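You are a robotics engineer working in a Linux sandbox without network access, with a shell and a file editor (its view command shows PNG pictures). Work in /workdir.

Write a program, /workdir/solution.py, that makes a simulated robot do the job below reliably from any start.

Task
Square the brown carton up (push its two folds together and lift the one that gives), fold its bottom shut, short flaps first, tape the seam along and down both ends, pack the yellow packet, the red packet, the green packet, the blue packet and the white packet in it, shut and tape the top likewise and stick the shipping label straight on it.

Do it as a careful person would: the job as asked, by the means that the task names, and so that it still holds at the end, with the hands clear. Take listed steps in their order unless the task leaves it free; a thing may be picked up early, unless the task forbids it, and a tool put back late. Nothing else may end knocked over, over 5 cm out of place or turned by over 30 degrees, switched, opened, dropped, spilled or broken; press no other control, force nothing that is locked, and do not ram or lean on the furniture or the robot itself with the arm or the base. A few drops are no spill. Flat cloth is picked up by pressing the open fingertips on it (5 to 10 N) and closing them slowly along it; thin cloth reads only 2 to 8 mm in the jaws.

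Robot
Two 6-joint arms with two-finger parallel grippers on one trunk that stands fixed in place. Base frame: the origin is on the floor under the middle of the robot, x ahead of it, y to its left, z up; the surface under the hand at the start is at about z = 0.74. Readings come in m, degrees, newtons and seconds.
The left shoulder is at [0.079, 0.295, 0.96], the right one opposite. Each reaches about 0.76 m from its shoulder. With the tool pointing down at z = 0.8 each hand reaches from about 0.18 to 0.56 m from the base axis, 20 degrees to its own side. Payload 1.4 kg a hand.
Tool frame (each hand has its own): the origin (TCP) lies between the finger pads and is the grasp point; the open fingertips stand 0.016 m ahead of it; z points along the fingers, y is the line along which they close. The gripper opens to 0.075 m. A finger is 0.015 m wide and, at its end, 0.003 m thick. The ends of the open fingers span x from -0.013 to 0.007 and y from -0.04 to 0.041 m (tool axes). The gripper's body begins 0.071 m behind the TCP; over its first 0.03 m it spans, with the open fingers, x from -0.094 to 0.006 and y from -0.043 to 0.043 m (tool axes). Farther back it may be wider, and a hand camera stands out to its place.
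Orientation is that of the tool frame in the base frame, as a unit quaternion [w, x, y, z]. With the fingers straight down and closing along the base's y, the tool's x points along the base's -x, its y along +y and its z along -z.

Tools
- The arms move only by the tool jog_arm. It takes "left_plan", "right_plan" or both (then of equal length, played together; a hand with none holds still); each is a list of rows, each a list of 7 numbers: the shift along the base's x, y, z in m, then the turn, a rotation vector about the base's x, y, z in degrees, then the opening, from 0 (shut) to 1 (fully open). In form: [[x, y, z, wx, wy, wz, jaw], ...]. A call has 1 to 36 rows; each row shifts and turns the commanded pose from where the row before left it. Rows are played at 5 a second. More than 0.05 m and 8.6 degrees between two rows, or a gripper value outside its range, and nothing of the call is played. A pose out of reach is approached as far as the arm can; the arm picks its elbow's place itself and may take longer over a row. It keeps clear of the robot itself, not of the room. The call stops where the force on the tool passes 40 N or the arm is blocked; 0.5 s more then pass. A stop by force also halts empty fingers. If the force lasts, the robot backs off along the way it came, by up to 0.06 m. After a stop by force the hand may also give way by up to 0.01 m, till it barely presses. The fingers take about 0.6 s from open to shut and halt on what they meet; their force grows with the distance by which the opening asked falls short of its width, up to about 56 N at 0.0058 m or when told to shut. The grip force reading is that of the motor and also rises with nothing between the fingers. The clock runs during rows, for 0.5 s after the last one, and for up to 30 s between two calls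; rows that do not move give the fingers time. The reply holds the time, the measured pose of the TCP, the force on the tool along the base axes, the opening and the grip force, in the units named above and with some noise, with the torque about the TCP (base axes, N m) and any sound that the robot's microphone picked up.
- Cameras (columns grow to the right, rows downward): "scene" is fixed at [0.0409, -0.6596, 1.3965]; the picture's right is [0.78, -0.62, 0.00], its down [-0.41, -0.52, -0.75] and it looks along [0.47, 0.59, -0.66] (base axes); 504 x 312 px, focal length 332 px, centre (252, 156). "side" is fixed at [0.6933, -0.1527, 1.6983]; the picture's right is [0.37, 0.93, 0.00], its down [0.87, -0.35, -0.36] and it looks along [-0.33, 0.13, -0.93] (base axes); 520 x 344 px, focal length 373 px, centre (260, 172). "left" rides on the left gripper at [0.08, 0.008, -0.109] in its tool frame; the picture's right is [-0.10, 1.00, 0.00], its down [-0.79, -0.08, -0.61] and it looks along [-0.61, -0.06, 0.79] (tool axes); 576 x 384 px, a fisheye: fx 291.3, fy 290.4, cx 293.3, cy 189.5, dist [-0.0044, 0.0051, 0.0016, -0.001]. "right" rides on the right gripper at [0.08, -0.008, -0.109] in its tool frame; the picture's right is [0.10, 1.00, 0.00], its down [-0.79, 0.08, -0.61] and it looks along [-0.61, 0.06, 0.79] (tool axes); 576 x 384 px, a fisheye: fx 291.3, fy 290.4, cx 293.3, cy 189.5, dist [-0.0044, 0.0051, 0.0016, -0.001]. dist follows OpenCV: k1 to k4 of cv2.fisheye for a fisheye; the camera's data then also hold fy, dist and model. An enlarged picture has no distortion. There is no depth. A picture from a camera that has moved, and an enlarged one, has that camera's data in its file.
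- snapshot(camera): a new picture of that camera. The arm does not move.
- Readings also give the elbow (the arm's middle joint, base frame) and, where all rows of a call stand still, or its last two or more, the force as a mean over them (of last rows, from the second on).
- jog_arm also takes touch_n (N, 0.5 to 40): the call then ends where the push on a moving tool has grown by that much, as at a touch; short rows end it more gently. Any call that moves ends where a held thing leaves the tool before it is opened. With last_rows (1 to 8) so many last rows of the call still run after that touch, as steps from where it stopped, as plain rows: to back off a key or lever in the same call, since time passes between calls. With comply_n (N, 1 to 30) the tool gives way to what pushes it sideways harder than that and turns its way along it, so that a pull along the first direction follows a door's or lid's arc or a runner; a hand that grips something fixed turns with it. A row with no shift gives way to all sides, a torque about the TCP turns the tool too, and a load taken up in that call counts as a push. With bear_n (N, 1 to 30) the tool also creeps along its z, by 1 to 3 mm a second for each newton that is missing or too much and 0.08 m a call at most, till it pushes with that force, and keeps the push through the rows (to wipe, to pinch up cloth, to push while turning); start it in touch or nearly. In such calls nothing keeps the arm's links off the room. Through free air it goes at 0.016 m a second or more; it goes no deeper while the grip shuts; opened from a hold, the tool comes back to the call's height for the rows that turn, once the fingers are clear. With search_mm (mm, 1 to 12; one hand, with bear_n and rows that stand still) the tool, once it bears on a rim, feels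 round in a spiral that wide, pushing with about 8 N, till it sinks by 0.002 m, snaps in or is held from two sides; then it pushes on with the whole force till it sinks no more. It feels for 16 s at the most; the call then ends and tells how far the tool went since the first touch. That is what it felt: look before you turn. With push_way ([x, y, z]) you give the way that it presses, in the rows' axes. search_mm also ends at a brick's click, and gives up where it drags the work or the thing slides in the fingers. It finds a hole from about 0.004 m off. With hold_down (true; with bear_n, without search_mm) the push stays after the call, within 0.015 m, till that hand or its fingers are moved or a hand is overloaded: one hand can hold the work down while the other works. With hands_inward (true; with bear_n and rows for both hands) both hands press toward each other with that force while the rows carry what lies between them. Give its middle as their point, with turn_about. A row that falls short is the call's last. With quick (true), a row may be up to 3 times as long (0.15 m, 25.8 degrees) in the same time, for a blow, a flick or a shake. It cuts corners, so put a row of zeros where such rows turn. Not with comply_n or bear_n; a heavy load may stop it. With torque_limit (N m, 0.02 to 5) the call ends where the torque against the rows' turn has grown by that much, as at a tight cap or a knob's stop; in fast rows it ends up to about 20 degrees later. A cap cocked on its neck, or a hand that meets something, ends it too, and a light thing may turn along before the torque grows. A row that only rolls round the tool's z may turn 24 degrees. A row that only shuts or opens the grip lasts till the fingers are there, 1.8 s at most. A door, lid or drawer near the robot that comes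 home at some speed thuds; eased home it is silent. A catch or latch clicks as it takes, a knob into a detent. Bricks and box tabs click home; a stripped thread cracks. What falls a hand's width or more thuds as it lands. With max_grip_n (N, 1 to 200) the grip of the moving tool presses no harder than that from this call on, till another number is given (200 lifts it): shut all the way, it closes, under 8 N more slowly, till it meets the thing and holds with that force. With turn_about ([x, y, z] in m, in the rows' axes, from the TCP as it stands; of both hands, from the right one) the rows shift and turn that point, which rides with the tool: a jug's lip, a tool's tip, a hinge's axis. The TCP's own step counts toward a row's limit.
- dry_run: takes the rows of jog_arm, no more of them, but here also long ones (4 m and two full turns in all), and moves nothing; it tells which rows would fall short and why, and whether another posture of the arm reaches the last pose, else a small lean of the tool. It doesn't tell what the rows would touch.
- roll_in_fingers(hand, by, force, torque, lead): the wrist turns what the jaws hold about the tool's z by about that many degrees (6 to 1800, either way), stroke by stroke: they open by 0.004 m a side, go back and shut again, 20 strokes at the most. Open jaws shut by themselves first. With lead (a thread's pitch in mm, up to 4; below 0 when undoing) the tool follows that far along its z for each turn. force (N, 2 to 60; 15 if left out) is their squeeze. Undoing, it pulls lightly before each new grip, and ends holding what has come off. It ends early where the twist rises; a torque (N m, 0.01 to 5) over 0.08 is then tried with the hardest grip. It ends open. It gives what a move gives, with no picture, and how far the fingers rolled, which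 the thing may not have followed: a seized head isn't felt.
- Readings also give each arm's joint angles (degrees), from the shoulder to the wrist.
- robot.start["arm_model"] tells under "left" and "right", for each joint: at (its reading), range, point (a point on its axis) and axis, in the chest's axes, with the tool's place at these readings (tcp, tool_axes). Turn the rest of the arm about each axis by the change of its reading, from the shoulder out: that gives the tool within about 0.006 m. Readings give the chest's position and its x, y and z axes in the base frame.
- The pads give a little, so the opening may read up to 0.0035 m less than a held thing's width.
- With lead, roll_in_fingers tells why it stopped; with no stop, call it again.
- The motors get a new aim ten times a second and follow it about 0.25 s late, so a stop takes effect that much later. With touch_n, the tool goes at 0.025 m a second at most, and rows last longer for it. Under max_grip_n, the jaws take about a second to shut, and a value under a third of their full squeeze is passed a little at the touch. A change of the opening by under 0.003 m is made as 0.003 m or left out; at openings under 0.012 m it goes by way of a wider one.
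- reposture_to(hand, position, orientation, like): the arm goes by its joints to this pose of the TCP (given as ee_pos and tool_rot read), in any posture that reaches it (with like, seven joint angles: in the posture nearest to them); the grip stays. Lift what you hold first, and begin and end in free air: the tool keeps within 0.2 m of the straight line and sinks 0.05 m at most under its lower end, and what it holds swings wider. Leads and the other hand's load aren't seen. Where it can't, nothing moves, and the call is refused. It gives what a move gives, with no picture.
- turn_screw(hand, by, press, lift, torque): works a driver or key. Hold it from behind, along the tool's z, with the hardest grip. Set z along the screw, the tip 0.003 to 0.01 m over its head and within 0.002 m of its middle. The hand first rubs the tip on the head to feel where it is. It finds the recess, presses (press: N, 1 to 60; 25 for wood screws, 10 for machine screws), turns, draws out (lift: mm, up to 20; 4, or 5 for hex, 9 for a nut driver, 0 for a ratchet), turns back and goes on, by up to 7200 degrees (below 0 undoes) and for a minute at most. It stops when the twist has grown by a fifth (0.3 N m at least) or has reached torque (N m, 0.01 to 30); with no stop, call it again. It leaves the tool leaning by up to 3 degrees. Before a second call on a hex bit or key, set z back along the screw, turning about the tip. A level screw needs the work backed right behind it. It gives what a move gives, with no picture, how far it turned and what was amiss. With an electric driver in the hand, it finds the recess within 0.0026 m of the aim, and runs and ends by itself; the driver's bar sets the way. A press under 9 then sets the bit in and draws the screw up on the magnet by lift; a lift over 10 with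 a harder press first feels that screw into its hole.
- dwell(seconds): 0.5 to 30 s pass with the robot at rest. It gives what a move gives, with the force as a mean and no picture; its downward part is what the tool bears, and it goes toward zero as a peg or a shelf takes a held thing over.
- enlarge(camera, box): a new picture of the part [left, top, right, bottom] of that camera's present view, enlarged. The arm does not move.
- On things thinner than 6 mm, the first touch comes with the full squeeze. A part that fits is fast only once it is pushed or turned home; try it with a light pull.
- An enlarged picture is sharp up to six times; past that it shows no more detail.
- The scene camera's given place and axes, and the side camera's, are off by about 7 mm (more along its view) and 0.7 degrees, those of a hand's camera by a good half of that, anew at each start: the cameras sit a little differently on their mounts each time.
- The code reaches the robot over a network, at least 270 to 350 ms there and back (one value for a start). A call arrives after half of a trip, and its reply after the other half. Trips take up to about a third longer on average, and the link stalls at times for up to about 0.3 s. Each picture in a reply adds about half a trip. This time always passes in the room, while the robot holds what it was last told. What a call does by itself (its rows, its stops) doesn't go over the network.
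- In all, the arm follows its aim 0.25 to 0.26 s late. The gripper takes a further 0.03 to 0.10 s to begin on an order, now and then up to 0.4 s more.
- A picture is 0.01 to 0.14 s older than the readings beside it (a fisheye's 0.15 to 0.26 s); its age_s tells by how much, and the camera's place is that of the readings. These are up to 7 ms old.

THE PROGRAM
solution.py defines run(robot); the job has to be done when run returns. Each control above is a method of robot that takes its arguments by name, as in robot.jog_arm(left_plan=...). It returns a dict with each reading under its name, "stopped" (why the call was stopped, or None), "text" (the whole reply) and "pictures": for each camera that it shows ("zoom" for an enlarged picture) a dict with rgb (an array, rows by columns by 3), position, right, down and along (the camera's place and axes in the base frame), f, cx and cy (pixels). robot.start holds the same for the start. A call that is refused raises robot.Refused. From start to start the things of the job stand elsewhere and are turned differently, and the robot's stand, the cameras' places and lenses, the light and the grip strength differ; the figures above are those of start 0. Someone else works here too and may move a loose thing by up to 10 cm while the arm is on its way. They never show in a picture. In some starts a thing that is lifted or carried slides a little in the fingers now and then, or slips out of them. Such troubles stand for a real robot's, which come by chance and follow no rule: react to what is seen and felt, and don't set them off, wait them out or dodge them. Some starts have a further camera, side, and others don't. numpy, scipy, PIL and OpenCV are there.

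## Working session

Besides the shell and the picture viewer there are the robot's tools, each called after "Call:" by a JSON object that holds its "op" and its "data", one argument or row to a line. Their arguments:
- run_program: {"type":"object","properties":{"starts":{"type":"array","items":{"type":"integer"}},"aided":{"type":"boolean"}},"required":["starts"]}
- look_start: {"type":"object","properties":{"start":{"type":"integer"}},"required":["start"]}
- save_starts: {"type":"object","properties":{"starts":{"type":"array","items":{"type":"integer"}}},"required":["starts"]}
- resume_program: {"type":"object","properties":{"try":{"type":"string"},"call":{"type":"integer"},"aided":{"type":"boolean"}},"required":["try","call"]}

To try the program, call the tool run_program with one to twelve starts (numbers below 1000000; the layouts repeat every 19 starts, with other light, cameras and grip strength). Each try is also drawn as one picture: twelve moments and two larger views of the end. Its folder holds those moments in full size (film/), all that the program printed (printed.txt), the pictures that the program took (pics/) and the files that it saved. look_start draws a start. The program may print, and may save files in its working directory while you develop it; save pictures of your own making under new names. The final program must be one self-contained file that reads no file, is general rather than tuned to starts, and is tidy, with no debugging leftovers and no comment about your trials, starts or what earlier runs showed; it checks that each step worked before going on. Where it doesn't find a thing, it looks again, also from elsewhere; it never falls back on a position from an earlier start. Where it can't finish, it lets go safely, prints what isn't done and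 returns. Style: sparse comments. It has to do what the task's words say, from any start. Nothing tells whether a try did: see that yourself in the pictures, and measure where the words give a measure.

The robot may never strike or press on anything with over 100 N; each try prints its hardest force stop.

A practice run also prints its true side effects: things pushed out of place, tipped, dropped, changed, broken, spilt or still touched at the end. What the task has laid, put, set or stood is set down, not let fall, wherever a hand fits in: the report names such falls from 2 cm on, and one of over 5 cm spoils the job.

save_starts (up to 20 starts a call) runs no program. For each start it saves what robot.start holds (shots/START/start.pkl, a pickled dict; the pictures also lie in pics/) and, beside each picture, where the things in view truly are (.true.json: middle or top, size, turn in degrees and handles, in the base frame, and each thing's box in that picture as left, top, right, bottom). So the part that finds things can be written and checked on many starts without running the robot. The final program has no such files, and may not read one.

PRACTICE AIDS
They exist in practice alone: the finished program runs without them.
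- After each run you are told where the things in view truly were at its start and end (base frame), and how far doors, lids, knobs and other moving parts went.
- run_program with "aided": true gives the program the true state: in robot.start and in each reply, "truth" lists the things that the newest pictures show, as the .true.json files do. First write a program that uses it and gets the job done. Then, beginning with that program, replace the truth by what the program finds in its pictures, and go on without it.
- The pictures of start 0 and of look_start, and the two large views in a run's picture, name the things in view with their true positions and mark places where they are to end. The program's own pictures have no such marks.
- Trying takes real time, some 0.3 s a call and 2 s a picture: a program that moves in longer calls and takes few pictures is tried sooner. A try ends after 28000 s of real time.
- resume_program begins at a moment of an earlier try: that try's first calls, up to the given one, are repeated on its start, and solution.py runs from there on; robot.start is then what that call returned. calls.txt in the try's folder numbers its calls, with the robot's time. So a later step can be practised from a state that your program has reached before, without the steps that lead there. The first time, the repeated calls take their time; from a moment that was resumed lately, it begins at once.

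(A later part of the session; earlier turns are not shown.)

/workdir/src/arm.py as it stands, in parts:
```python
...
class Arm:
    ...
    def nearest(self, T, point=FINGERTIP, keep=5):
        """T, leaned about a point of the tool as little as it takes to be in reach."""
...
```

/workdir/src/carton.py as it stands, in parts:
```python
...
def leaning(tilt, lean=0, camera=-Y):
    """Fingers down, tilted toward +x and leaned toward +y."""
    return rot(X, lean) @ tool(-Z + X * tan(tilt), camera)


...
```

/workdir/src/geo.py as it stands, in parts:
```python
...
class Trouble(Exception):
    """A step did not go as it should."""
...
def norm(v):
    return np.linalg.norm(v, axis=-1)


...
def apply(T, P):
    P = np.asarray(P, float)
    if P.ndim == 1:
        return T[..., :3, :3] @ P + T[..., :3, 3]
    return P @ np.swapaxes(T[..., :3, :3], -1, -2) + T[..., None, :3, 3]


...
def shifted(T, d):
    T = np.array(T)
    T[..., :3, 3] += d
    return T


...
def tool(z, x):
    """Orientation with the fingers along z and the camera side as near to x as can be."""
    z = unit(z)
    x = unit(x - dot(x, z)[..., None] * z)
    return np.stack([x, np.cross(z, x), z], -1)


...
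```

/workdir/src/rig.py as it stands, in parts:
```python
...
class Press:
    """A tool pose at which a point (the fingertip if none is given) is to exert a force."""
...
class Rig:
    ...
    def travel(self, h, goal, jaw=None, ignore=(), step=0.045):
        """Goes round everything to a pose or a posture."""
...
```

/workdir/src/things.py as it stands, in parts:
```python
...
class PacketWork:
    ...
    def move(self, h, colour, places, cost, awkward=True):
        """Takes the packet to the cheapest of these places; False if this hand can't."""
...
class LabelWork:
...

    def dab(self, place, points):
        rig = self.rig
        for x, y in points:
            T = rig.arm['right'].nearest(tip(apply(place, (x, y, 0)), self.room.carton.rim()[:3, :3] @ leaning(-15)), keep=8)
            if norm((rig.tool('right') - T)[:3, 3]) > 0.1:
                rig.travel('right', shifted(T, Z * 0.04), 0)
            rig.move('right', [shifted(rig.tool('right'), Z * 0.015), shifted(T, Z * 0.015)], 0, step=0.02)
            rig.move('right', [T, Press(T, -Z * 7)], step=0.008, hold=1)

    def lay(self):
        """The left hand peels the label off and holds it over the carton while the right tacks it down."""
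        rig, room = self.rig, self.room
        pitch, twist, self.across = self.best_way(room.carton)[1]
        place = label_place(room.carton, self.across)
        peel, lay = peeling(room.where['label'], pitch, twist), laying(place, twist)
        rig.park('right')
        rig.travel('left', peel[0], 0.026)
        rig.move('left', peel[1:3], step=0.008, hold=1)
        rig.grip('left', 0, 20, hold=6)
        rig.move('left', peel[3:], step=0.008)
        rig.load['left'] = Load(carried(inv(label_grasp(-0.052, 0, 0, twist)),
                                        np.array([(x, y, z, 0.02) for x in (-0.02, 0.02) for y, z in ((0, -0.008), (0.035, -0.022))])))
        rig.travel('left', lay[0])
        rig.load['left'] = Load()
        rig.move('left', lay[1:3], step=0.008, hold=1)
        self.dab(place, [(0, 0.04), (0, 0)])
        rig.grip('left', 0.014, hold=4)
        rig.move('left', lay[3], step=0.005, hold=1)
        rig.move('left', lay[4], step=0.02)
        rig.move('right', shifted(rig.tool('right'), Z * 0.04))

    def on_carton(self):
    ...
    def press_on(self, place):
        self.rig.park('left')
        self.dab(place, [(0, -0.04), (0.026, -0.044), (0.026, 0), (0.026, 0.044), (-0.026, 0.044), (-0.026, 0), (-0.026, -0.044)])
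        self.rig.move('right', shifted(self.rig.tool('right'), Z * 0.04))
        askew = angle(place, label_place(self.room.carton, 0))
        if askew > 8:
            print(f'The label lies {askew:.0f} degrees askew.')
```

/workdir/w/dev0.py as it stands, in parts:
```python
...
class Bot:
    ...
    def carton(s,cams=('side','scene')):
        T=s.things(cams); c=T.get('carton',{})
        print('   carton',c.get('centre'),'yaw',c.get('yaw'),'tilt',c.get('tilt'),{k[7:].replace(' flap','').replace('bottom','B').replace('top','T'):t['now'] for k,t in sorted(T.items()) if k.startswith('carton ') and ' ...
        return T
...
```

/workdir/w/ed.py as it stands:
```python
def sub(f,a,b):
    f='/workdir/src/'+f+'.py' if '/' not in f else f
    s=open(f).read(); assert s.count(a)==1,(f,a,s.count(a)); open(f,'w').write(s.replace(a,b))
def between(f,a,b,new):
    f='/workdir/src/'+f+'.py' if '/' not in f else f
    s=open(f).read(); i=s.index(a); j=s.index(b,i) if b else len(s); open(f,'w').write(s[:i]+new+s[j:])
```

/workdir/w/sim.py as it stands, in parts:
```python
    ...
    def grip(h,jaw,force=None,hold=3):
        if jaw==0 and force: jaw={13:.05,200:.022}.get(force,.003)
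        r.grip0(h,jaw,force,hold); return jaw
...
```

```bash
cd /workdir; cat src/carton.py
```

```text
from room import *

# ---------------------------------------------------------------- working the carton
# In the carton's frame x runs along the seam to the right, y away from the robot.

def first_that_fits(options, ease, enough, what):
    """The first option with enough ease, else the easiest one."""
    tried = []
    for option in options:
        tried.append((ease(option), option))
        if tried[-1][0] >= enough:
            return option
    best, option = max(tried, key=lambda t: t[0], default=(-1, None))
    require(best > 1, f'there is no room to {what}')
    return option


def leaning(tilt, lean=0, camera=-Y):
    """Fingers down, tilted toward +x and leaned toward +y."""
    return rot(X, lean) @ tool(-Z + X * tan(tilt), camera)


class Squaring:
    """One hand's poses at its fold of the lying carton; s runs from the left fold toward the right one."""

    def __init__(self, h, carton, across, lean):
        self.frame = carton.at(TABLE) @ pose((-0.1325 - 0.0855 * sin(carton.shear), across, 0))
        self.left, self.lean, self.opened = h == 'left', lean, 90 - carton.shear
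        self.slide = 0.012 + 0.085 * sin(max(carton.shear, 0)) ** 2

    def pose(self, s, z, tilt):
        lean = self.lean * (min(1, (80 - tilt) / 60) if self.lean > 0 else max(0, tilt - 20) / 46)
        return self.frame @ tip(vec(s, 0, z), rot(Y, -tilt) @ leaning(0, lean))

    def beside(self, z):
        if self.left:
            return self.pose(0, z, 25)
        return self.pose(0.268 + 0.17 * cos(self.opened), z + max(0.17 * sin(self.opened) - 0.012, 0), 10 * (self.opened < 20))

    def pushing(self, up, force):
        """Both fingers lean left, to meet the lower wall at the left fold and the upper one at the right: else the carton locks."""
        if self.left:
            return Press(self.pose(0, 0, 25), self.frame[:3, 0] * 0.8 * force - Z * 4)
        return Press(self.pose(0.243 + 0.17 * cos(up), 0.001 + 0.168 * sin(up), np.interp(up, (20, 60), (10, 0))), -self.frame[:3, 0] * force)

    def bending(self, up, force=0, out=0.0):
        s, inward = np.interp(up, (60, 85), (0.008, self.slide)), self.frame[:3, :3] @ vec(1, 0, 0.3)
        if self.left:
            return Press(self.pose(s, 0.025, np.interp(up, (60, 85, 130), (30, 50, 66))), inward * force)
        foot, length = s + 0.247 + (0.007 - 0.025 * cos(up)) / sin(up), np.interp(up, (60, 90), (0.165, 0.145))
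        return Press(self.pose(foot + length * cos(up) + out, length * sin(up), 0), -inward * force)

    def leaving(self):
        if self.left:
            return [self.bending(125).T, self.bending(110).T, self.pose(self.slide - 0.045, 0.06, 50)]
        return [self.bending(100).T, self.bending(85, 0, 0.02).T, shifted(self.bending(85, 0, 0.09).T, Z * 0.03)]

    def path(self):
        work = [self.pushing(up, 0) for up in (0, 30, 60) if up > self.opened - 8] + [self.bending(up) for up in (60, 85, 100, 120, 135)]
        return [self.beside(0.07), self.beside(0), *(press.T for press in work), *self.leaving()]


def raising(carton, spot):
    """The left hand's way in to the upper flap of the lying carton, and from there till it stands on the spot."""
    start, end = apply(carton.at(TABLE), Y * carton.deep), apply(spot.at(TABLE), -Y * HALF_SHORT)
    hinge = vec(0, -carton.deep - HALF_HIGH, 0.175)
    hold = hinge + (-0.045, -0.068, 0)
    pinch = pose(hold, tool(level(30), level(120)))

    def tipped(up):
        """An open tube that is drawn to the left by its far wall, while on one edge, loses its lean toward lying flat."""
        k, aside = min(up / 75, 1), 0 if carton.floored else np.interp(up, (30, 70, 75, 85), (0, 0.032, 0.032, 0))
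        return placed(*(start + k * (end - start) + aside * level(spot.yaw)), carton.yaw + k * k * (spot.yaw - carton.yaw)) @ pose(R=rot(X, -up))

    entry = tipped(0) @ about(hold, X, -12) @ pinch
    lift = [tipped(up) @ about(hinge, X, up / 6 - 15) @ pinch for up in range(0, 91, 5)]
    return [backed(entry, 0.09), entry], lift


def clasp(carton, h, style, out=0.0, up=0.0):
    """A hand at an end wall: the left with shut fingers, the right with two points."""
    frame = carton.at(TABLE + up + (carton.deep + 0.004 if carton.standing else 0.08))
    if h == 'left':
        return frame @ tip(-X * (0.124 + out), leaning(35 - style[0], style[1], level(-90 - style[2])))
    R = leaning(style[0] - 8, style[1] / 2, -X)
    return frame @ pose(X * (0.121 + out) - R @ vec(0.006, 0, 0.016), R)


def flipping(carton, h):
    """Presses of one pad on an end wall: the way in, and the lift and swing over the far flap."""
    s, frame = SIDE[h], carton.at(0)

    def pad(point, lean, out=0.0, force=0.0):
        R, spot = leaning(-30 * s, lean), point + s * X * (HALF_LONG + out)
        T = pose(spot - 0.014 * R[:, 2] - 0.0375 * s * np.sign(R[0, 1]) * R[:, 1], R)
        return Press(frame @ T, frame[:3, :3] @ vec(-s, 0, 0.1) * force, apply(frame, spot))

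    y = -0.069 - 0.004 * s
    low, high = vec(0, y, TABLE + 0.144), vec(0, y, TABLE + 0.226)
    swing = [vec(0, y + 0.212 * sin(a), TABLE + 0.002 + 0.212 * cos(a)) for a in np.linspace(5, 43, 9)]
    return ([pad(low + (0, -0.02, 0.05), 45, 0.035), pad(low, 45, 0.02), pad(low, 45, 0.004)],
            [pad(low + k * (high - low), 45 - 20 * k, 0, 5.5) for k in np.linspace(0, 1, 11)] + [pad(p, 25, 0, 5.5) for p in swing])


def corner(carton, side, up, back=0.0):
    """The left hand at the left corner of the near (-1) or far (1) flap."""
    hinge = vec(0, side * 0.0865, -0.002)
    R = leaning(62 if side < 0 else 46, 0, -X)
    return backed(carton.rim() @ about(hinge, X, side * up) @ pose(hinge + (-0.097, 0, 0.062), R), back)


def between(a, b, s):
    return replace(a, x=a.x + s * (b.x - a.x), y=a.y + s * (b.y - a.y), yaw=a.yaw + s * (b.yaw - a.yaw))


def apart(a, b):
    return math.hypot(a.x - b.x, a.y - b.y) + 0.002 * abs(a.yaw - b.yaw)


def outline_of(carton):
    return np.vstack(carton.shape()[0][1])


class CartonWork:
    def __init__(self, rig, room):
        self.rig, self.room = rig, room

    def squaring(self, h, carton, ignore=()):
        """How easily this hand squares the carton, and the way that suits it."""
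        best = -1, None
        for lean, across in itertools.product((0, 8, -8, 15, -15, 22, 30), (0.03, 0.005, -0.02)):
            way = Squaring(h, carton, across, lean)
            best = max(best, (self.rig.ease(h, way.path(), 0, ('carton', *ignore)), way), key=lambda tried: tried[0])
            if best[0] >= 8:
                break
        return best

    def squaring_ease(self, carton, ignore=()):
        """The carton rises as it opens, so it must not reach under the robot's shelf; once open it must be in the left hand's reach."""
        off_shelf = 1000 * (outline_of(carton)[:, 0].min() - 0.155)
        opened = Carton(*apply(carton.at(0), X * 0.045)[:2], carton.yaw)
        reach = self.rig.arm['left'].ik(np.array([clasp(opened, 'left', (0, lean, 25)) for lean in (0, 12, 24)]))[1].max()
        ease = min(off_shelf, reach)
        return min(ease, *(1.4 * self.squaring(h, carton, ignore)[0] for h in HANDS)) if ease > 0 else -1

    def fingertips(self):
        """From the left fingertip to the right one: along the carton and up."""
        left, right = (apply(self.rig.tool(h), FINGERTIP) for h in HANDS)
        return ((right - left) @ self.room.carton.at(0)[:3, :3])[::2]

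    def push_open(self, ways):
        """Pushes the folds together and lifts the right one as it gives."""
        rig, opened = self.rig, ways[0].opened
        rig.move_both([[way.beside(-0.003) for way in ways]], step=0.004, hold=1)
        require(apply(rig.tool('left'), FINGERTIP)[2] < TABLE + 0.005, 'a fingertip came down on the carton')

        def push(*stages, **options):
            rig.move_both([[way.pushing(*stage) for way in ways] for stage in stages], **options)

        for force in (13, 17, 21) if opened < 8 else (8,):
            push((opened - 3, 0), (opened - 3, 5), (opened + 6, 6), (opened + 6, force), step=0.005, hold=2)
            push(*zip(np.linspace(opened + 9, 62, 9), np.linspace(force - 2, 4, 9)), step=0.008, hold=1)
            if norm(self.fingertips()) < 0.375:
                return
            push((30, 8), (10, 7), (1, 7), step=0.012)
        raise Trouble('the carton does not give')

    def bend_over(self, ways, start):
        """Card springs back, so the walls are pushed well past square."""
        rig, ups = self.rig, [up for up in (60, 70, 85, 100, 110, 120, 135) if up > start - 10]
        rig.move_both([[way.bending(up, 3 + up / 60) for way in ways] for up in ups], step=0.01, hold=1)
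        for force in (7, 9, 11):
            if self.fingertips().sum() > 0.257:
                rig.move_both([[way.bending(135, force) for way in ways]], step=0.006, hold=1)

    def square(self):
        rig, room = self.rig, self.room
        for turn in range(5):
            front = room.carton.at(0) @ pose(-X * 0.0855 * sin(room.carton.shear))
            room.guesses = [replace(room.carton, shear=shear, **dict(zip('xy', apply(front, X * 0.0855 * sin(shear)))))
                            for shear in (room.carton.shear, FLAT_SHEAR, 70, 45, 20, 0)]
            carton = room.see_carton(HANDS, ['shear'])
            if carton.shear < 5 + 2 * turn:
                return
            if carton.shear > 80:
                carton = self.place_for(self.squaring_ease, carton, (carton.yaw, -80, -90), 'square it')
            ways = [self.squaring(h, carton)[1] for h in HANDS]
            require(all(ways), 'there is no room to square the carton')
            rig.travel_both([way.beside(0.07) for way in ways], (0, 0))
            rig.move_both([[way.beside(0.012) for way in ways]], step=0.015)
            if ways[0].opened < 55:
                self.push_open(ways)
            self.bend_over(ways, ways[0].opened)
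            rig.move_both([[way.bending(up, 1) for way in ways] for up in (120, 100, 85)], step=0.014)
            self.bend_over(ways, 95)
            rig.move_both(list(zip(*(way.leaving() for way in ways))), step=0.012)
            x, y, _ = apply(ways[0].frame, X * (ways[0].slide + 0.14) - Y * 0.03)
            room.put_carton(replace(carton, x=x, y=y, shear=0))
        raise Trouble('the carton does not stay square')

    def room_round(self, carton, ignore=()):
        """Ease for the room that the carton has from things and from the table's edge."""
        points = outline_of(carton)
        return 500 * min(carton.x - self.room.edge - 0.06, *(box.distance(points).min() for box in self.rig.boxes(('carton', *ignore))))

    def clasping(self, h, course):
        styles = [(tilt, lean, twist) for twist in (0, 25, 50) for lean in (0, 12, 24) for tilt in (0, 8, 16, 24)]
        return first_that_fits(styles, lambda style: self.rig.ease(
            h, [clasp(course[0], h, style, 0.034, 0.05)] + [clasp(c, h, style) for c in course], STROKE * (h == 'right'), ['carton']),
            6, 'slide the carton')

    def drag(self, course):
        """Two fingertips on the flat carton take it along."""
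        rig = self.rig

        def finger(h, carton, a, w, z=0.0):
            return rig.arm[h].nearest(carton.at(TABLE + 0.008 + z) @ tip(vec(SIDE[h] * a, w, 0), leaning(-20 * SIDE[h])), keep=8)

        def ease(h, spot):
            return rig.ease(h, [finger(h, carton, *spot, z) for carton in (course[0], course[-1]) for z in (0, 0.05)], 0, ['carton'])

        spots = {h: first_that_fits(grid((0.11, 0.16, 0.06), (0.03, 0, 0.07)), lambda spot: ease(h, spot), 7, 'drag the carton') for h in HANDS}

        def both(carton, z=0.0, force=0):
            return [Press(finger(h, carton, *spots[h], z), -Z * force) for h in HANDS]

        rig.travel_both([press.T for press in both(course[0], 0.05)], (0, 0))
        rig.move_both([both(course[0], 0.012), both(course[0], 0, 7)], step=0.008, hold=1)
        self.room.put_carton(course[-1])
        rig.move_both([both(carton, 0, 7) for carton in course], step=0.01, hold=1)
        rig.move_both([both(course[-1], 0.005), both(course[-1], 0.05)], step=0.015)

    def slide(self, course):
        rig, carton, target = self.rig, course[0], course[-1]
        style = {h: self.clasping(h, course) for h in HANDS}

        def both(c, *more):
            return [clasp(c, h, style[h], *more) for h in HANDS]

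        rig.travel_both(both(carton, 0.034, 0.05), (0, STROKE))
        rig.move_both([both(carton, 0.029), both(carton, 0.014)])
        rig.move_both([both(carton)], step=0.008)
        self.room.put_carton(target)
        rig.move_both([both(c) for c in course], step=0.015, hold=1)
        rig.move_both([both(target, 0.029), both(target, 0.034, 0.04)], step=0.02)

    def best_place(self, ease, wish, yaws, what, ignore=()):
        """A place with ample ease(carton), as near to the wish as can be, or the present one if none is much better."""
        carton = self.room.carton
        places = [replace(carton, x=x, y=y, yaw=yaw) for x, y, yaw in grid(np.arange(0.33, 0.5, 0.015), np.arange(-0.28, -0.09, 0.02), yaws)]
        places.sort(key=lambda c: apart(c, wish))

        def worth(place):
            if place is carton:
                return 2 * ease(carton) - 1
            room = self.room_round(place, ignore)
            return min(room, ease(place)) if room > 1 else -1

        return first_that_fits([carton] + places[:300], worth, 10, what)

    def place_for(self, ease, wish, yaws, what):
        """Slides the carton to the best place, if need be."""
        for turn in range(4):
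            carton = self.room.carton
            target = carton if ease(carton) > max(5 - 2 * turn, 1) else self.best_place(ease, wish, yaws, what)
            if target is carton:
                return carton
            (self.drag if carton.shear > 80 else self.slide)([between(carton, target, s) for s in np.linspace(0, 1, 12)])
            self.room.see_carton()
        raise Trouble(f'the carton is in no place to {what}')

    def stand_up(self, spot):
        rig, room = self.rig, self.room

        def ease(carton):
            if apart(carton, replace(spot, yaw=carton.yaw)) > 0.14:
                return -1
            entry, lift = raising(carton, spot)
            arms = [rig.arm[h].balls(rig.arm[h].ik(T)[0]) for h, T in zip(HANDS, (entry[0], PARK['right']))]
            return min(rig.ease('left', entry + lift[::3], 0.04, ['carton']), 1000 * gap(*arms) - 28)

        for _ in range(4):
            if room.carton.standing:
                return
            carton = self.place_for(ease, room.carton, range(-100, -49, 10), 'stand it up')
            entry, lift = raising(carton, spot)
            rig.park('right')
            rig.travel('left', entry[0], 0.042)
            rig.move('left', entry[1], step=0.015)
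            room.guesses = [replace(carton, x=spot.x, y=spot.y, yaw=spot.yaw, standing=True)]
            room.guesses += [between(carton, spot, s) for s in (0, 0.5, 1)]
            if rig.grip('left', 0, 25, hold=6) > 0.0012:
                rig.move('left', lift, step=0.015, hold=1)
                room.put_carton(room.guesses[0])
            rig.grip('left', 0.034, hold=4)
            T = rig.tool('left')
            rig.move('left', rig.arm['left'].nearest(shifted(backed(T, 0.04), Z * 0.05 * room.carton.standing)), step=0.012)
            room.see_carton(HANDS, ['shear'] * (not carton.floored))
        raise Trouble('the carton does not stand')

    def squeeze(self, along):
        """How far the carton keeps the two hands from where they are sent."""
        return sum(SIDE[h] * (self.rig.read(h) - self.rig.sent[h])[:3, 3] @ along for h in HANDS)

    def swing_over(self, carton):
        """Lifts the carton by its near corners, so that it swings round, and lays it down; True if it stayed in the hands."""
        rig, along = self.rig, carton.at(0)[:3, 0]
        way_in, swing = (list(zip(*part)) for part in zip(*(flipping(carton, h) for h in HANDS)))
        rig.travel_both([press.T for press in way_in[0]], (STROKE, STROKE))
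        rig.move_both(way_in[1:], step=0.012)
        for first, last in ((0, 1), (1, 7), (7, 11), (11, 15), (15, 20)):
            rig.move_both(swing[first:last], step=0.012 if first else 0.006, turn=4, hold=1)
            held = self.squeeze(along) > 0.016
            if not held:
                break
        rig.move_both([[shifted(press.T, SIDE[h] * along * out + Z * up) for h, press in zip(HANDS, swing[last - 1])]
                       for out, up in ((0.004, 0), (0.025, 0.005), (0.035, 0.06 * (last > 15)))], step=0.012)
        return held

    def flip(self, wish):
        """Lays the carton over, away from the robot, so that its open end faces the robot."""
        rig, room = self.rig, self.room

        def laid(carton, beyond=0.08):
            x, y, _ = apply(carton.at(0), Y * beyond)
            return Carton(x, y, carton.yaw, floored=True)

        def ease(carton):
            if abs(carton.yaw + 78) > 16:
                return -1
            return min(self.room_round(laid(carton)) + 2, *(rig.ease(h, sum(flipping(carton, h), [])[::2], STROKE, ['carton']) for h in HANDS))

        for _ in range(4):
            if room.carton.floored:
                return
            carton = self.place_for(ease, wish, (-70, -75, -80), 'turn it over')
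            room.guesses = [laid(carton, beyond) for beyond in (0, -0.09, -0.045, 0.04, 0.08)] + [carton]
            if self.swing_over(carton):
                room.guesses = [laid(carton)]
            rig.things['carton'] = [box for guess in room.guesses for box in guess.boxes()]
            room.see_carton()
        raise Trouble('the carton does not turn over')

    def finger(self, h, a, w, z, tilt, lean, camera=-X):
        T = self.room.carton.rim() @ tip(vec(a, w, z - 0.002), leaning(tilt, lean, camera))
        return self.rig.arm[h].nearest(T, keep=7)

    def corner(self, *where):
        return corner(self.room.carton, *where)

    def ease(self, carton):
        return self.rig.ease('left', [corner(carton, *where) for where in ((-1, 0), (-1, 60, 0.055), (-1, 75), (1, 74))], 0.04, ['carton'])

    def fold_ends(self):
        """Both hands push the short flaps well past level. If one flap holds out, the carton slides."""
        rig, carton = self.rig, self.room.carton

        def at(h, a, z, tilt):
            return self.finger(h, SIDE[h] * a, -0.025, z, -SIDE[h] * tilt, 15 * (h == 'right'), -Y)

        def both(*where):
            return [at(h, *where) for h in HANDS]

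        def bending(h, up):
            force = carton.rim()[:3, :3] @ vec(-SIDE[h] * cos(up), 0, -sin(up)) * up / 28
            return Press(at(h, 0.126 - 0.056 * sin(up), 0.056 * cos(up), 30 - up / 8), force)

        rig.travel_both(both(0.165, 0.07, 25), (0, 0))
        self.room.guesses = [replace(carton, ends=ends) for ends in (0, 30, 60)]
        rig.move_both([both(0.143, 0.063, 30), *([bending(h, up) for h in HANDS] for up in np.linspace(0, 118, 9))], step=0.01)
        rig.move_both([both(0.075, 0.03, 20), both(0.09, 0.11, 25)], step=0.02)
        self.room.guesses = [replace(carton, ends=60, shear=0)]
        self.room.put_carton(self.room.guesses[0])
        slid = apply(inv(carton.at(0)), self.room.see_carton().at(0)[:3, 3])[0]
        require(abs(slid) < 0.02, 'the carton slid away from the fingers')

    def pinch_corner(self, side, up):
        rig = self.rig
        rig.move('left', [self.corner(side, up, 0.02), self.corner(side, up)], step=0.015)
        require(rig.grip('left', 0, 15, hold=5) > 0.0012, 'the fingers missed the flap')

    def holder(self, a, w, z, tilt=35, lean=25):
        return self.finger('right', a, w, z, -tilt, lean)

    def folds_to(self, *ups):
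        """Takes the near flap along; False if it jams."""
        self.rig.move('left', [self.corner(-1, up) for up in ups], turn=5, hold=1)
        return self.rig.tool('left')[2, 3] - self.corner(-1, ups[-1])[2, 3] < 0.011

    def fold_near(self):
        """The left hand folds the near flap; it jams on a short flap that the right hand isn't keeping down."""
        rig, start, holder = self.rig, self.room.carton.near, self.holder
        rig.travel_both((self.corner(-1, start, 0.07), holder(0.03, 0, 0.12, 25, 30)), (0.042, 0))
        rig.move('right', [holder(-0.07, 0.03, 0.11, 30, 30), holder(-0.07, 0.04, 0.04), holder(-0.062, 0.04, 0.015),
                           holder(-0.06, 0.04, -0.012)], step=0.015)
        self.pinch_corner(-1, start)
        require(self.folds_to(*np.linspace(start, 43, 4)), 'the near flap jams')
        rig.move('right', holder(-0.04, 0.046, 0.014, 27, 14), step=0.015)
        for a, *slant in ((0.06, 2, 8), (-0.052, 25, 12)):
            rig.move('right', [holder(a, 0.04, z, *slant) for z in (0.03, -0.012)], step=0.02)
            jammed = not self.folds_to(60, 75)
            if jammed:
                rig.move('left', self.corner(-1, 60), turn=5)
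            rig.move('right', holder(a, 0.04, 0.045, *slant))
            if not jammed:
                break
        else:
            raise Trouble('the near flap jams')
        rig.move('right', [holder(0.075, -0.035, 0.055, 15, 20), holder(0.075, -0.035, 0.024, 15, 20)], step=0.02)
        rig.move('left', self.corner(-1, 66), 0.036, hold=2)
        rig.move('left', self.corner(-1, 60, 0.055))

    def press_near(self):
        rig, flat = self.rig, self.holder(0.075, -0.036, 0.004, 15, 20)
        rig.move('right', [flat, Press(flat, -Z * 8)], step=0.01, hold=1)
        self.room.put_carton(replace(self.room.carton, near=90, ends=90))
        require(self.height('right') < 0.012, 'the near flap does not go down')

    def fold_far(self):
        rig, start = self.rig, self.room.carton.far
        rig.travel('left', self.corner(1, start, 0.07), 0.042)
        self.pinch_corner(1, start)
        rig.move('left', [self.corner(1, up) for up in (*np.linspace(start, 74, 6), 58, 41)], turn=5)
        rig.grip('left', 0.042)
        rig.move('left', self.corner(1, 41, 0.06))
        self.room.put_carton(replace(self.room.carton, far=38))

    def height(self, h, point=FINGERTIP):
        return apply(inv(self.room.carton.rim()) @ self.rig.tool(h), point)[..., 2]

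    def hold_flaps(self):
        """One open finger of the left hand takes the far flap down, the other takes over the near one."""
        rig, room, jaw = self.rig, self.room, 0.055
        arc = [self.finger('left', -0.085, 0.087 - jaw / 2 - 0.06 * sin(up), 0.005 + 0.06 * cos(up), 28, 0) for up in (20, 35, 50, 70, 90)]
        rig.travel('left', shifted(arc[0], Z * 0.03), jaw)
        rig.move('left', arc + [Press(arc[-1], -Z * 16)], step=0.01, hold=1)
        room.put_carton(replace(room.carton, far=90))
        rig.move('right', [self.holder(0.085, -0.036, 0.03, 15, 20), self.holder(0.1, -0.03, 0.07, 15, 20)])
        require(self.height('left', FINGERTIP + np.outer((-1, 1), Y * jaw / 2)).max() < 0.011, 'the flaps are not flat under the fingers')

    def fold_sides(self):
        """Ends with the left hand keeping the flaps shut."""
        rig, room = self.rig, self.room
        if room.carton.far < 20 and room.carton.near < 46:
            self.fold_near()
        else:
            arc = [self.holder(0.075, 0.055 * sin(up) - 0.0865, 0.055 * cos(up), 15, 20) for up in (10, 30, 50, 70)]
            rig.travel('right', shifted(arc[0], Z * 0.04), 0)
            rig.move('right', arc, step=0.012)
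        self.press_near()
        room.see_carton(['left'])
        if room.carton.far < 30:
            self.fold_far()
        self.hold_flaps()
        room.see_carton(['right', 'right'])
```

```bash
cd /workdir; ./lc 106_start44 "step 15" 70 220; grep -n "" runs/106_start44/calls.txt | sed -n 1050,1120p | cut -c1-160
```

```text
== step 15 taping the top call 634 t1346
 #637 see gun True [ 0.366 -0.575] err[ 2 -2 0] dyaw-0.2
 sight droop 0.0 shift [0. 0. 1.1]
 weight 4.57
 sight droop 1.1 shift [1.4 0. 1.1]
 roller right end [rip, rip rip] a139 w3 z19 lean-3 side-0 yaw1 F[ 1. 1. -10.] tq[0.11 0.04 0. ] o0.0220
 roller right half [rip, rip, rip] a-15 w-3 z10 lean-1 side1 yaw1 F[6. 3. 1.] tq[0.04 0.15 0.09] o0.0220
 sight droop -1.0 shift [0.1 0. 1.1]
 roller left half [rip, rip, rip, rip] a-143 w-2 z3 lean48 side2 yaw1 F[ 2. -5. -3.] tq[-0.09 0.31 0.07] o0.0220
 roller corner [] a-145 w0 z-14 lean48 side1 yaw1 F[0. 1. 1.] tq[-0.15 0.21 0.08] o0.0220
 >> 1437s ['heard: rip, rip, snap, rip']
 roller left end [rip, rip, snap, rip] a-127 w4 z-58 lean48 side1 yaw-2 F[-7. -2. 2.] tq[-0.2 0.97 -0.03] o0.0220
 >> 1443s ['heard: snap']
 roller cut [snap] a-169 w7 z-37 lean30 side-0 yaw1 F[ 1. 0. -10.] tq[0.1 0.23 0.09] o0.0220
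 roller away [] a107 w1 z64 lean1 side-0 yaw-1 F[-8. -3. -7.] tq[ 0.01 -0.01 -0.03] o0.0220
 #694 fit True q0.87 (0.456 -0.191 -41 sh0 SF e90 n90 f90) err[ 4 -2 1] dyaw0.3 bT=90 bW=91 fT=90 lT=90 lW=89 rT=90 rW=89
 on_top tape 0.61
!! TROUBLE taping the top : the tape does not cover the seam ['seal:79', 'tape:384', 'require:26'] call 694
 t1478 l p[ 0.439 -0.076 0.967] e[-0. -0. -5.] er0.9 F[ 5.7 -2.9 -0.4] o0.0749 g0 q[30 49 54 68 50 98]
 t1478 r p[ 0.431 -0.294 0.956] e[ 2. -3. -2.] er1.4 F[ 2.6 -2.1 0.5] o0.0749 g0 q[-23 16 112 48 44 99]
 #704 fit True q0.89 (0.456 -0.191 -41 sh0 SF e90 n90 f90) err[ 4 -2 1] dyaw0.4 bT=90 bW=91 fT=90 lT=90 lW=89 rT=90 rW=89
 #710 fit True q0.87 (0.457 -0.193 -40 sh0 SF e90 n90 f90) err[ 5 -4 1] dyaw1.0 bT=90 bW=91 fT=90 lT=90 lW=89 rT=90 rW=89
 #728 fit True q0.90 (0.453 -0.181 -36 sh0 SF e90 n90 f90) err[ 5 -4 1] dyaw-0.5 bT=90 bW=91 fT=90 lT=90 lW=89 rT=90 rW=89
 #734 fit True q0.89 (0.455 -0.177 -35 sh0 SF e90 n90 f90) err[6 0 1] dyaw0.7 bT=90 bW=91 fT=90 lT=90 lW=89 rT=90 rW=89
 #743 fit True q0.82 (0.448 -0.177 -36 sh0 SF e90 n90 f90) err[-1 0 1] dyaw-0.0 bT=90 bW=91 fT=90 lT=90 lW=89 rT=90 rW=89
 #746 see gun True [ 0.366 -0.579] err[2 0 0] dyaw0.5
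 sight droop 0.2 shift [1.3 0. 0.9]
 weight 2.82
 sight droop 0.9 shift [1.9 0. 0.9]
 roller right end [rip rip] a138 w-2 z16 lean-4 side0 yaw0 F[ 0. 0. -9.] tq[ 0.09 -0.05 0.08] o0.0220
 roller right half [rip, rip, rip, rip] a-20 w-8 z9 lean-3 side1 yaw1 F[6. 2. 2.] tq[-0.04 0.22 0.08] o0.0220
 sight droop 1.2 shift [3.2 0. 0.9]
 roller left half [rip, rip, rip, rip] a-146 w-8 z-2 lean47 side3 yaw1 F[ 3. -4. -4.] tq[-0.1 0.27 0.02] o0.0220
 roller corner [] a-146 w-6 z-19 lean47 side2 yaw1 F[ 1. 1. -1.] tq[-0.11 0.23 0.07] o0.0220
 >> 1661s ['heard: rip, rip, snap, rip']
 roller left end [rip, rip, snap, rip] a-127 w-4 z-65 lean47 side2 yaw-2 F[-7. -2. 2.] tq[-0.2 0.98 -0.13] o0.0220
 >> 1667s ['heard: snap']
 roller cut [snap] a-171 w-0 z-42 lean29 side1 yaw1 F[ 0. 1. -10.] tq[0.13 0.19 0.07] o0.0220
 roller away [] a102 w-2 z63 lean-0 side0 yaw-1 F[-9. -3. -7.] tq[ 0.02 -0.04 -0.1 ] o0.0220
 #803 fit True q0.92 (0.461 -0.185 -35 sh0 SF e90 n90 f90) err[ 4 -3 1] dyaw0.2 bT=90 bW=91 fT=90 lT=90 lW=89 rT=90 rW=89
 on_top tape 0.88
!! TROUBLE taping the top : the tape does not cover the seam ['seal:79', 'tape:384', 'require:26'] call 803
 t1703 l p[ 0.456 -0.044 0.958] e[ 0. -2. -5.] er0.6 F[ 4.7 -0.9 -0.9] o0.0749 g0 q[ 24 50 60 67 39 100]
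 t1703 r p[ 0.418 -0.309 0.948] e[ 3. -3. 2.] er1.3 F[-0.9 0.5 0. ] o0.0749 g0 q[-28 15 121 37 36 92]
 #813 fit True q0.88 (0.462 -0.185 -34 sh0 SF e90 n90 f90) err[ 5 -2 1] dyaw0.7 bT=90 bW=91 fT=90 lT=90 lW=89 rT=90 rW=89
 #819 fit True q0.87 (0.461 -0.185 -36 sh0 SF e90 n90 f90) err[ 4 -3 1] dyaw-0.6 bT=90 bW=91 fT=90 lT=90 lW=89 rT=90 rW=89
 #831 fit True q0.92 (0.457 -0.174 -35 sh0 SF e90 n90 f90) err[ 4 -3 1] dyaw-0.1 bT=90 bW=91 fT=90 lT=90 lW=89 rT=90 rW=89
 #837 fit True q0.95 (0.459 -0.172 -34 sh0 SF e90 n90 f90) err[ 6 -2 1] dyaw0.9 bT=90 bW=91 fT=90 lT=90 lW=89 rT=90 rW=89
 #858 fit True q0.91 (0.457 -0.174 -35 sh0 SF e90 n90 f90) err[ 4 -4 1] dyaw-0.1 bT=90 bW=91 fT=90 lT=90 lW=89 rT=90 rW=89
 #861 see gun True [ 0.364 -0.58 ] err[ 1 -1 0] dyaw-0.1
 sight droop 0.1 shift [-0.1 0. 1.6]
 weight 2.82
 sight droop 1.2 shift [1.2 0. 1.6]
 roller right end [rip rip] a137 w2 z22 lean-4 side-0 yaw0 F[-1. 0. -6.] tq[ 0.09 -0.04 0.08] o0.0220
 roller right half [rip, rip, rip, rip] a-19 w-6 z10 lean-3 side1 yaw0 F[6. 1. 2.] tq[-0.01 0.2 0.06] o0.0220
 sight droop 0.5 shift [1.3 0. 1.6]
 roller left half [rip, rip, rip, rip, rip] a-145 w-7 z-0 lean47 side3 yaw1 F[ 2. -6. -4.] tq[-0.1 0.32 0.11] o0.0220
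 roller corner [] a-146 w-5 z-18 lean47 side2 yaw0 F[-1. 2. -1.] tq[-0.08 0.26 0.06] o0.0220
 >> 1894s ['heard: rip, rip, snap, rip']
 roller left end [rip, rip, snap, rip] a-129 w-2 z-64 lean47 side2 yaw-1 F[-4. -0. 2.] tq[-0.11 0.97 0.01] o0.0220
 >> 1900s ['heard: snap']
 roller cut [snap] a-170 w2 z-40 lean29 side1 yaw1 F[ 0. 0. -10.] tq[0.11 0.15 0.07] o0.0220
 roller away [] a106 w-1 z65 lean0 side0 yaw-1 F[-9. -3. -8.] tq[ 0.06 -0.05 -0.04] o0.0220
 #918 fit True q0.84 (0.473 -0.179 -33 sh0 SF e90 n90 f90) err[ 5 -2 1] dyaw0.2 bT=90 bW=91 fT=90 lT=90 lW=89 rT=90 rW=89
 on_top tape 0.71
!! TROUBLE taping the top : the tape does not cover the seam ['seal:79', 'tape:384', 'require:26'] call 918
 t1936 l p[ 0.458 -0.078 0.968] e[-2. -2. -5.] er1.2 F[ 0.7 -0.8 -0.9] o0.0749 g0 q[29 51 50 62 50 80]
 t1936 r p[ 0.469 -0.295 0.958] e[ 4. -4. 3.] er1.0 F[ 4.8 -2.5 -1.1] o0.0749 g0 q[-22 28 97 54 40 86]
 #934 fit True q0.94 (0.473 -0.180 -33 sh0 SF e90 n91 f93) err[ 5 -3 1] dyaw0.4 bT=90 bW=91 fT=90 lT=90 lW=89 rT=90 rW=89
 #946 fit True q0.89 (0.473 -0.179 -32 sh0 SF e90 n91 f93) err[ 5 -2 1] dyaw0.9 bT=90 bW=91 fT=90 lT=90 lW=89 rT=90 rW=89
1050:1050 2185.8 s dwell
1051:1051 2187.9 s jog_arm
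1052:1052 2189.4 s dwell
1053:1053 2189.8 s snapshot
1054:1054 2191.3 s dwell
1055:1055 2191.7 s snapshot
1056:1056 2193.2 s dwell
1057:1057 2193.5 s snapshot
1058:1058 2195.0 s dwell
1059:1059 2195.3 s snapshot
1060:1060 2197.6 s jog_arm
1061:1061 2199.0 s dwell
1062:1062 2199.3 s snapshot
1063:1063 2204.5 s jog_arm
1064:1064 2215.7 s jog_arm
1065:1065 2218.4 s jog_arm
1066:1066 2225.4 s jog_arm
1067:1067 2228.8 s jog_arm
1068:1068 2231.5 s jog_arm
1069:1069 2234.6 s jog_arm
1070:1070 2238.2 s jog_arm
1071:1071 2240.0 s jog_arm
1072:1072 2241.6 s jog_arm
1073:1073 2242.9 s jog_arm
1074:1074 2243.2 s snapshot
1075:1075 2243.8 s snapshot
1076:1076 2245.8 s jog_arm
1077:1077 2247.8 s jog_arm
1078:1078 2250.3 s jog_arm
1079:1079 2251.3 s reposture_to
1080:1080 2257.3 s jog_arm
1081:1081 2258.4 s reposture_to
1082:1082 2262.3 s jog_arm
1083:1083 2263.6 s dwell
1084:1084 2263.9 s snapshot
1085:1085 2266.4 s jog_arm
1086:1086 2267.7 s dwell
1087:1087 2268.1 s snapshot
1088:1088 2269.8 s jog_arm
1089:1089 2271.1 s dwell
1090:1090 2271.4 s snapshot
1091:1091 2273.1 s jog_arm
1092:1092 2274.4 s dwell
1093:1093 2274.8 s snapshot
1094:1094 2277.1 s jog_arm
1095:1095 2278.5 s dwell
1096:1096 2278.8 s snapshot
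1097:1097 2281.4 s jog_arm
1098:1098 2282.8 s dwell
1099:1099 2283.1 s snapshot
1100:1100 2286.0 s jog_arm
1101:1101 2287.4 s jog_arm
1102:1102 2288.8 s dwell
1103:1103 2289.1 s snapshot
1104:1104 2291.8 s jog_arm
1105:1105 2293.1 s dwell
1106:1106 2293.4 s snapshot
1107:1107 2294.9 s dwell
1108:1108 2295.3 s snapshot
1109:1109 2296.8 s dwell
1110:1110 2297.1 s snapshot
1111:1111 2298.6 s dwell
1112:1112 2298.9 s snapshot
1113:1113 2301.2 s jog_arm
1114:1114 2302.5 s dwell
1115:1115 2302.8 s snapshot
1116:1116 2306.3 s jog_arm
1117:1117 2307.6 s dwell
1118:1118 2308.0 s snapshot
1119:1119 2310.3 s jog_arm
1120:1120 2311.6 s dwell
```

```bash
cd /workdir; ./lc 106_start44 "step 16" 50 300; ls runs/106_start44 | tr '\n' ' ' | cut -c1-1500
```

```text
== step 16 sticking the label on call 1050 t2186
 #1062 see label True [0.637 0.048] err[-1 -1 0] dyaw0.3
 >> 2243s ['right hand out of reach, approached as far as the arm can: row 2 (row 2: joint 4 at its end (1 is at the shoulder); short by 0.008 m and 0.0 degrees)']
!! TROUBLE sticking the label on : right hand out of reach, approached as far as the arm can: row 2 (row 2: joint 4 at its end (1 is at the shoulder); short by 0.008 m and 0.0 degrees) ['stick_label:90', 'lay:451', 'dab:432', 'move:116', 'play:112'] call 1073
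 t2243 l p[ 0.411 -0.187 0.865] e[0. 0. 0.] er0.0 F[-0.1 0.5 3.5] o0.0004 g10 q[ 66 49 95 -24 119 -75]
 t2243 r p[ 0.503 -0.242 0.881] e[0. 0. 0.] er0.0 F[-13.5 -1.1 -1.7] o0.0000 g41 q[ 8 59 40 86 80 -48]
 #1087 fit True q0.80 (0.451 -0.158 -33 sh0 SF e90 n64 f51) err[ 4 -3 1] dyaw0.3 bT=90 bW=91 fT=90 lT=90 lW=89 rT=90 rW=89
 #1093 fit True q0.80 (0.452 -0.159 -33 sh0 SF e90 n64 f51) err[ 5 -4 1] dyaw-0.0 bT=90 bW=91 fT=90 lT=90 lW=89 rT=90 rW=89
 fit3 [-0.147 0.002 2.232] q0.42
 #1099 see label False 
 #1099 see label False 
 #1112 see label False 
 #1118 see label False 
 #1130 see label False 
 #1142 see label False 
 #1160 see label False 
 #1167 see label False 
 #1173 see label False 
!! TROUBLE sticking the label on : the label is nowhere to be seen ['stick_label:88', 'find:414', 'hunt:217'] call 1173
 t2383 l p[0.27 0.468 1. ] e[ 1. -1. 0.] er0.7 F[-0.6 -1. -0.5] o0.0749 g0 q[-36 6 94 80 90 -36]
 t2383 r p[ 0.3 -0.383 0.929] e[-1. -1. -0.] er0.9 F[ 6.3 -1.8 -0.2] o0.0749 g0 q[-18 13 104 71 86 -23]
 #1182 fit True q0.78 (0.450 -0.158 -35 sh0 SF e90 n82 f60) err[ 4 -3 1] dyaw-1.6 bT=90 bW=91 fT=90 lT=90 lW=89 rT=90 rW=89
 #1188 fit True q0.82 (0.451 -0.157 -33 sh0 SF e90 n82 f60) err[ 4 -2 1] dyaw-0.4 bT=90 bW=91 fT=90 lT=90 lW=89 rT=90 rW=89
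 fit3 [-0.169 0.015 -5.161] q0.00
 #1194 see label False 
 #1194 see label False 
 #1207 see label False 
 #1215 see label False 
 #1227 see label False 
 #1233 see label False 
 #1251 see label False 
 #1258 see label False 
 #1270 see label False 
!! TROUBLE sticking the label on : the label is nowhere to be seen ['stick_label:88', 'find:414', 'hunt:217'] call 1270
 t2514 l p[0.272 0.47 1. ] e[ 3. 0. -0.] er0.6 F[ 2.3 0. -0.6] o0.0749 g0 q[-36 7 93 80 90 -35]
 t2514 r p[ 0.276 -0.422 0.901] e[-2. -1. -1.] er0.8 F[ 3.7 -3.6 0.6] o0.0749 g0 q[-40 14 111 62 72 -10]
 #1285 fit True q0.87 (0.448 -0.157 -34 sh0 SF e90 n90 f79) err[ 1 -2 1] dyaw-1.5 bT=90 bW=91 fT=90 lT=90 lW=89 rT=90 rW=89
 #1297 fit True q0.87 (0.450 -0.158 -33 sh0 SF e90 n90 f79) err[ 4 -3 1] dyaw-0.3 bT=90 bW=91 fT=90 lT=90 lW=89 rT=90 rW=89
 fit3 [ 0.179 -0.048 -8.343] q0.13
 #1309 see label False 
 #1309 see label False 
 #1322 see label False 
 #1340 see label False 
 #1352 see label False 
 #1364 see label False 
 #1382 see label True [ 0.267 -0.05 ] err[ -35 -179 -2] dyaw24.6 tilt90
!! TROUBLE sticking the label on : there is no room to take the label ['stick_label:89', 'place_for:265', 'best_place:259', 'first_that_fits:14', 'require:26'] call 1382
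 t2647 l p[0.339 0.112 0.877] e[-1. 1. 1.] er1.0 F[-2.2 4. 1.7] o0.0749 g0 q[ 56 46 86 81 125 -47]
 t2647 r p[ 0.27 -0.471 1. ] e[ 1. -1. 0.] er0.5 F[ 0.6 -0.6 0.2] o0.0749 g0 q[-34 7 93 79 90 -34]
 now (0.450 -0.158 -33 sh0 SF e90 n90 f79) err[ 4 -3 1] dyaw-0.3 bT=90 bW=91 fT=90 lT=90 lW=89 rT=90 rW=89
calls.txt film film.png fit1047.jpg fit1047.pkl fit1087.jpg fit1087.pkl fit1093.jpg fit1093.pkl fit1182.jpg fit1182.pkl fit1188.jpg fit1188.pkl fit1285.jpg fit1285.pkl fit1297.jpg fit1297.pkl fit175.jpg fit175.pkl fit191.jpg fit191.pkl fit204.jpg fit204.pkl fit210.jpg fit210.pkl fit225.jpg fit225.pkl fit250.jpg fit250.pkl fit263.jpg fit263.pkl fit280.jpg fit280.pkl fit307.jpg fit307.pkl fit372.jpg fit372.pkl fit393.jpg fit393.pkl fit408.jpg fit408.pkl fit430.jpg fit430.pkl fit573.jpg fit573.pkl fit593.jpg fit593.pkl fit610.jpg fit610.pkl fit631.jpg fit631.pkl fit694.jpg fit694.pkl fit704.jpg fit704.pkl fit710.jpg fit710.pkl fit728.jpg fit728.pkl fit734.jpg fit734.pkl fit743.jpg fit743.pkl fit803.jpg fit803.pkl fit813.jpg fit813.pkl fit819.jpg fit819.pkl fit831.jpg fit831.pkl fit837.jpg fit837.pkl fit858.jpg fit858.pkl fit918.jpg fit918.pkl fit934.jpg fit934.pkl fit946.jpg fit946.pkl fit964.jpg fit964.pkl fit970.jpg fit970.pkl fit98.jpg fit98.pkl fit985.jpg fit985.pkl log.txt pics printed.txt see104.pkl see1062.pkl see1099.pkl see1112.pkl see1118.pkl see1130.pkl see1142.pkl see1160.pkl see1167.pkl see1173.pkl see1194.pkl see1207.pkl see121.pkl see1215.pkl see1227.pkl see1233.pkl see1251.pkl see1258.pkl see1270.pkl see1309.pkl see131.pkl see1322.pkl see1340.pkl see1352.pkl see1364.pkl see1382.pkl see148.pkl see159.pkl see315.pkl see437.pkl see448.pkl see464.pkl see481.pkl see492.pkl see509.pkl see520.pkl see537.pkl see548.pkl see637.pkl see746.pkl see861.pkl see990.pkl solution
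```

```bash
cd /workdir/w; cat > /tmp/e.py <<'E'
from ed import *
between('things',"    def dab(self, place, points):","    def lay(self):",'''    def raised(self, by):
        return self.rig.arm['right'].nearest(shifted(self.rig.tool('right'), Z * by), keep=4)

    def dab(self, place, points):
        """Presses the label down at these points; the fingertip stays on the last."""
        rig = self.rig
        for x, y in points:
            over = rig.arm['right'].nearest(tip(apply(place, (x, y, 0.04)), self.room.carton.rim()[:3, :3] @ leaning(-15)), keep=8)
            T = shifted(over, -Z * 0.04)
            for _ in range(2):
                with suppress(Trouble):
                    if norm((rig.tool('right') - T)[:3, 3]) > 0.1:
                        rig.travel('right', over, 0)
                    rig.move('right', [self.raised(0.015), shifted(T, Z * 0.015)], 0, step=0.02)
                    rig.move('right', [T, Press(T, -Z * 7)], step=0.008, hold=1)
                    break
            else:
                raise Trouble('the label cannot be pressed down')

''')
sub('things',"""        self.dab(place, [(0, 0.04), (0, 0)])
        rig.grip('left', 0.014, hold=4)
""","""        try:
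            self.dab(place, [(0, 0.04), (0, 0)])
        finally:
            rig.grip('left', 0.014, hold=4)
""")
sub('things',"        rig.move('right', shifted(rig.tool('right'), Z * 0.04))\n","        rig.move('right', self.raised(0.04))\n")
sub('things',"self.rig.move('right', shifted(self.rig.tool('right'), Z * 0.04))","self.rig.move('right', self.raised(0.04))")
E
PYTHONPATH=. python3 /tmp/e.py; sed -n '/def raised/,$p' ../src/things.py | head -60; ls ../runs | tail -8; cat ../runs/111_*/solution*
```

```text
    def raised(self, by):
        return self.rig.arm['right'].nearest(shifted(self.rig.tool('right'), Z * by), keep=4)

    def dab(self, place, points):
        """Presses the label down at these points; the fingertip stays on the last."""
        rig = self.rig
        for x, y in points:
            over = rig.arm['right'].nearest(tip(apply(place, (x, y, 0.04)), self.room.carton.rim()[:3, :3] @ leaning(-15)), keep=8)
            T = shifted(over, -Z * 0.04)
            for _ in range(2):
                with suppress(Trouble):
                    if norm((rig.tool('right') - T)[:3, 3]) > 0.1:
                        rig.travel('right', over, 0)
                    rig.move('right', [self.raised(0.015), shifted(T, Z * 0.015)], 0, step=0.02)
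                    rig.move('right', [T, Press(T, -Z * 7)], step=0.008, hold=1)
                    break
            else:
                raise Trouble('the label cannot be pressed down')

    def lay(self):
        """The left hand peels the label off and holds it over the carton while the right tacks it down."""
        rig, room = self.rig, self.room
        pitch, twist, self.across = self.best_way(room.carton)[1]
        place = label_place(room.carton, self.across)
        peel, lay = peeling(room.where['label'], pitch, twist), laying(place, twist)
        rig.park('right')
        rig.travel('left', peel[0], 0.026)
        rig.move('left', peel[1:3], step=0.008, hold=1)
        rig.grip('left', 0, 20, hold=6)
        rig.move('left', peel[3:], step=0.008)
        rig.load['left'] = Load(carried(inv(label_grasp(-0.052, 0, 0, twist)),
                                        np.array([(x, y, z, 0.02) for x in (-0.02, 0.02) for y, z in ((0, -0.008), (0.035, -0.022))])))
        rig.travel('left', lay[0])
        rig.load['left'] = Load()
        rig.move('left', lay[1:3], step=0.008, hold=1)
        try:
            self.dab(place, [(0, 0.04), (0, 0)])
        finally:
            rig.grip('left', 0.014, hold=4)
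        rig.move('left', lay[3], step=0.005, hold=1)
        rig.move('left', lay[4], step=0.02)
        rig.move('right', self.raised(0.04))

    def on_carton(self):
        """Where the label lies on the carton, or None."""
        if self.across is None:
            return None
        place = label_place(self.room.see_carton(), self.across)
        v, quality = fit(self.room.views, lambda v: moved(LABEL_SHAPE[:1], place @ placed(v[0], v[1], 0, v[2])), (0, 0, 0), (0.01, 0.01, 5))
        return place @ placed(v[0], v[1], 0, v[2]) if quality > GOOD else None

    def press_on(self, place):
        self.rig.park('left')
        self.dab(place, [(0, -0.04), (0.026, -0.044), (0.026, 0), (0.026, 0.044), (-0.026, 0.044), (-0.026, 0), (-0.026, -0.044)])
        self.rig.move('right', self.raised(0.04))
        askew = angle(place, label_place(self.room.carton, 0))
        if askew > 8:
            print(f'The label lies {askew:.0f} degrees askew.')
106_start55
106_start56
107_start50
108_start50
109_start50
110_start50
111_start50
112_start0
import sys; sys.path.insert(0,'/workdir/w')
from real import *
def hook(r,J):
    P=J.packets; pick=P.pick; done=set(); sd=P.set_down
    def tell(tag,c): snap(r,'side'); snap(r,'scene'); t=r.truth[c+' packet']; print('   ',tag,c,t['centre'],'tilt',t['tilt'],t['foot_top_z'],'at',r.time-t['at'])
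    def slipping(h,c,g,held):
        pick(h,c,g,held)
        if (h,c) in {('right','yellow'),('right','green'),('left','red')}-done:
            done.add((h,c)); J.rig.move(h,shifted(J.rig.tool(h),Z*.02)); J.rig.grip(h,0,1.5,hold=4); J.rig.grip(h,0,13,hold=3); tell('slipped',c)
    def set_down(place,way,swung=False):
        c=P.held[1]; sd(place,way,swung)
        if swung: print('   aim',place[:3,3].round(3)); tell('laid',c)
    P.pick=slipping; P.set_down=set_down
def run(robot): go(robot,11,6,hook)
```

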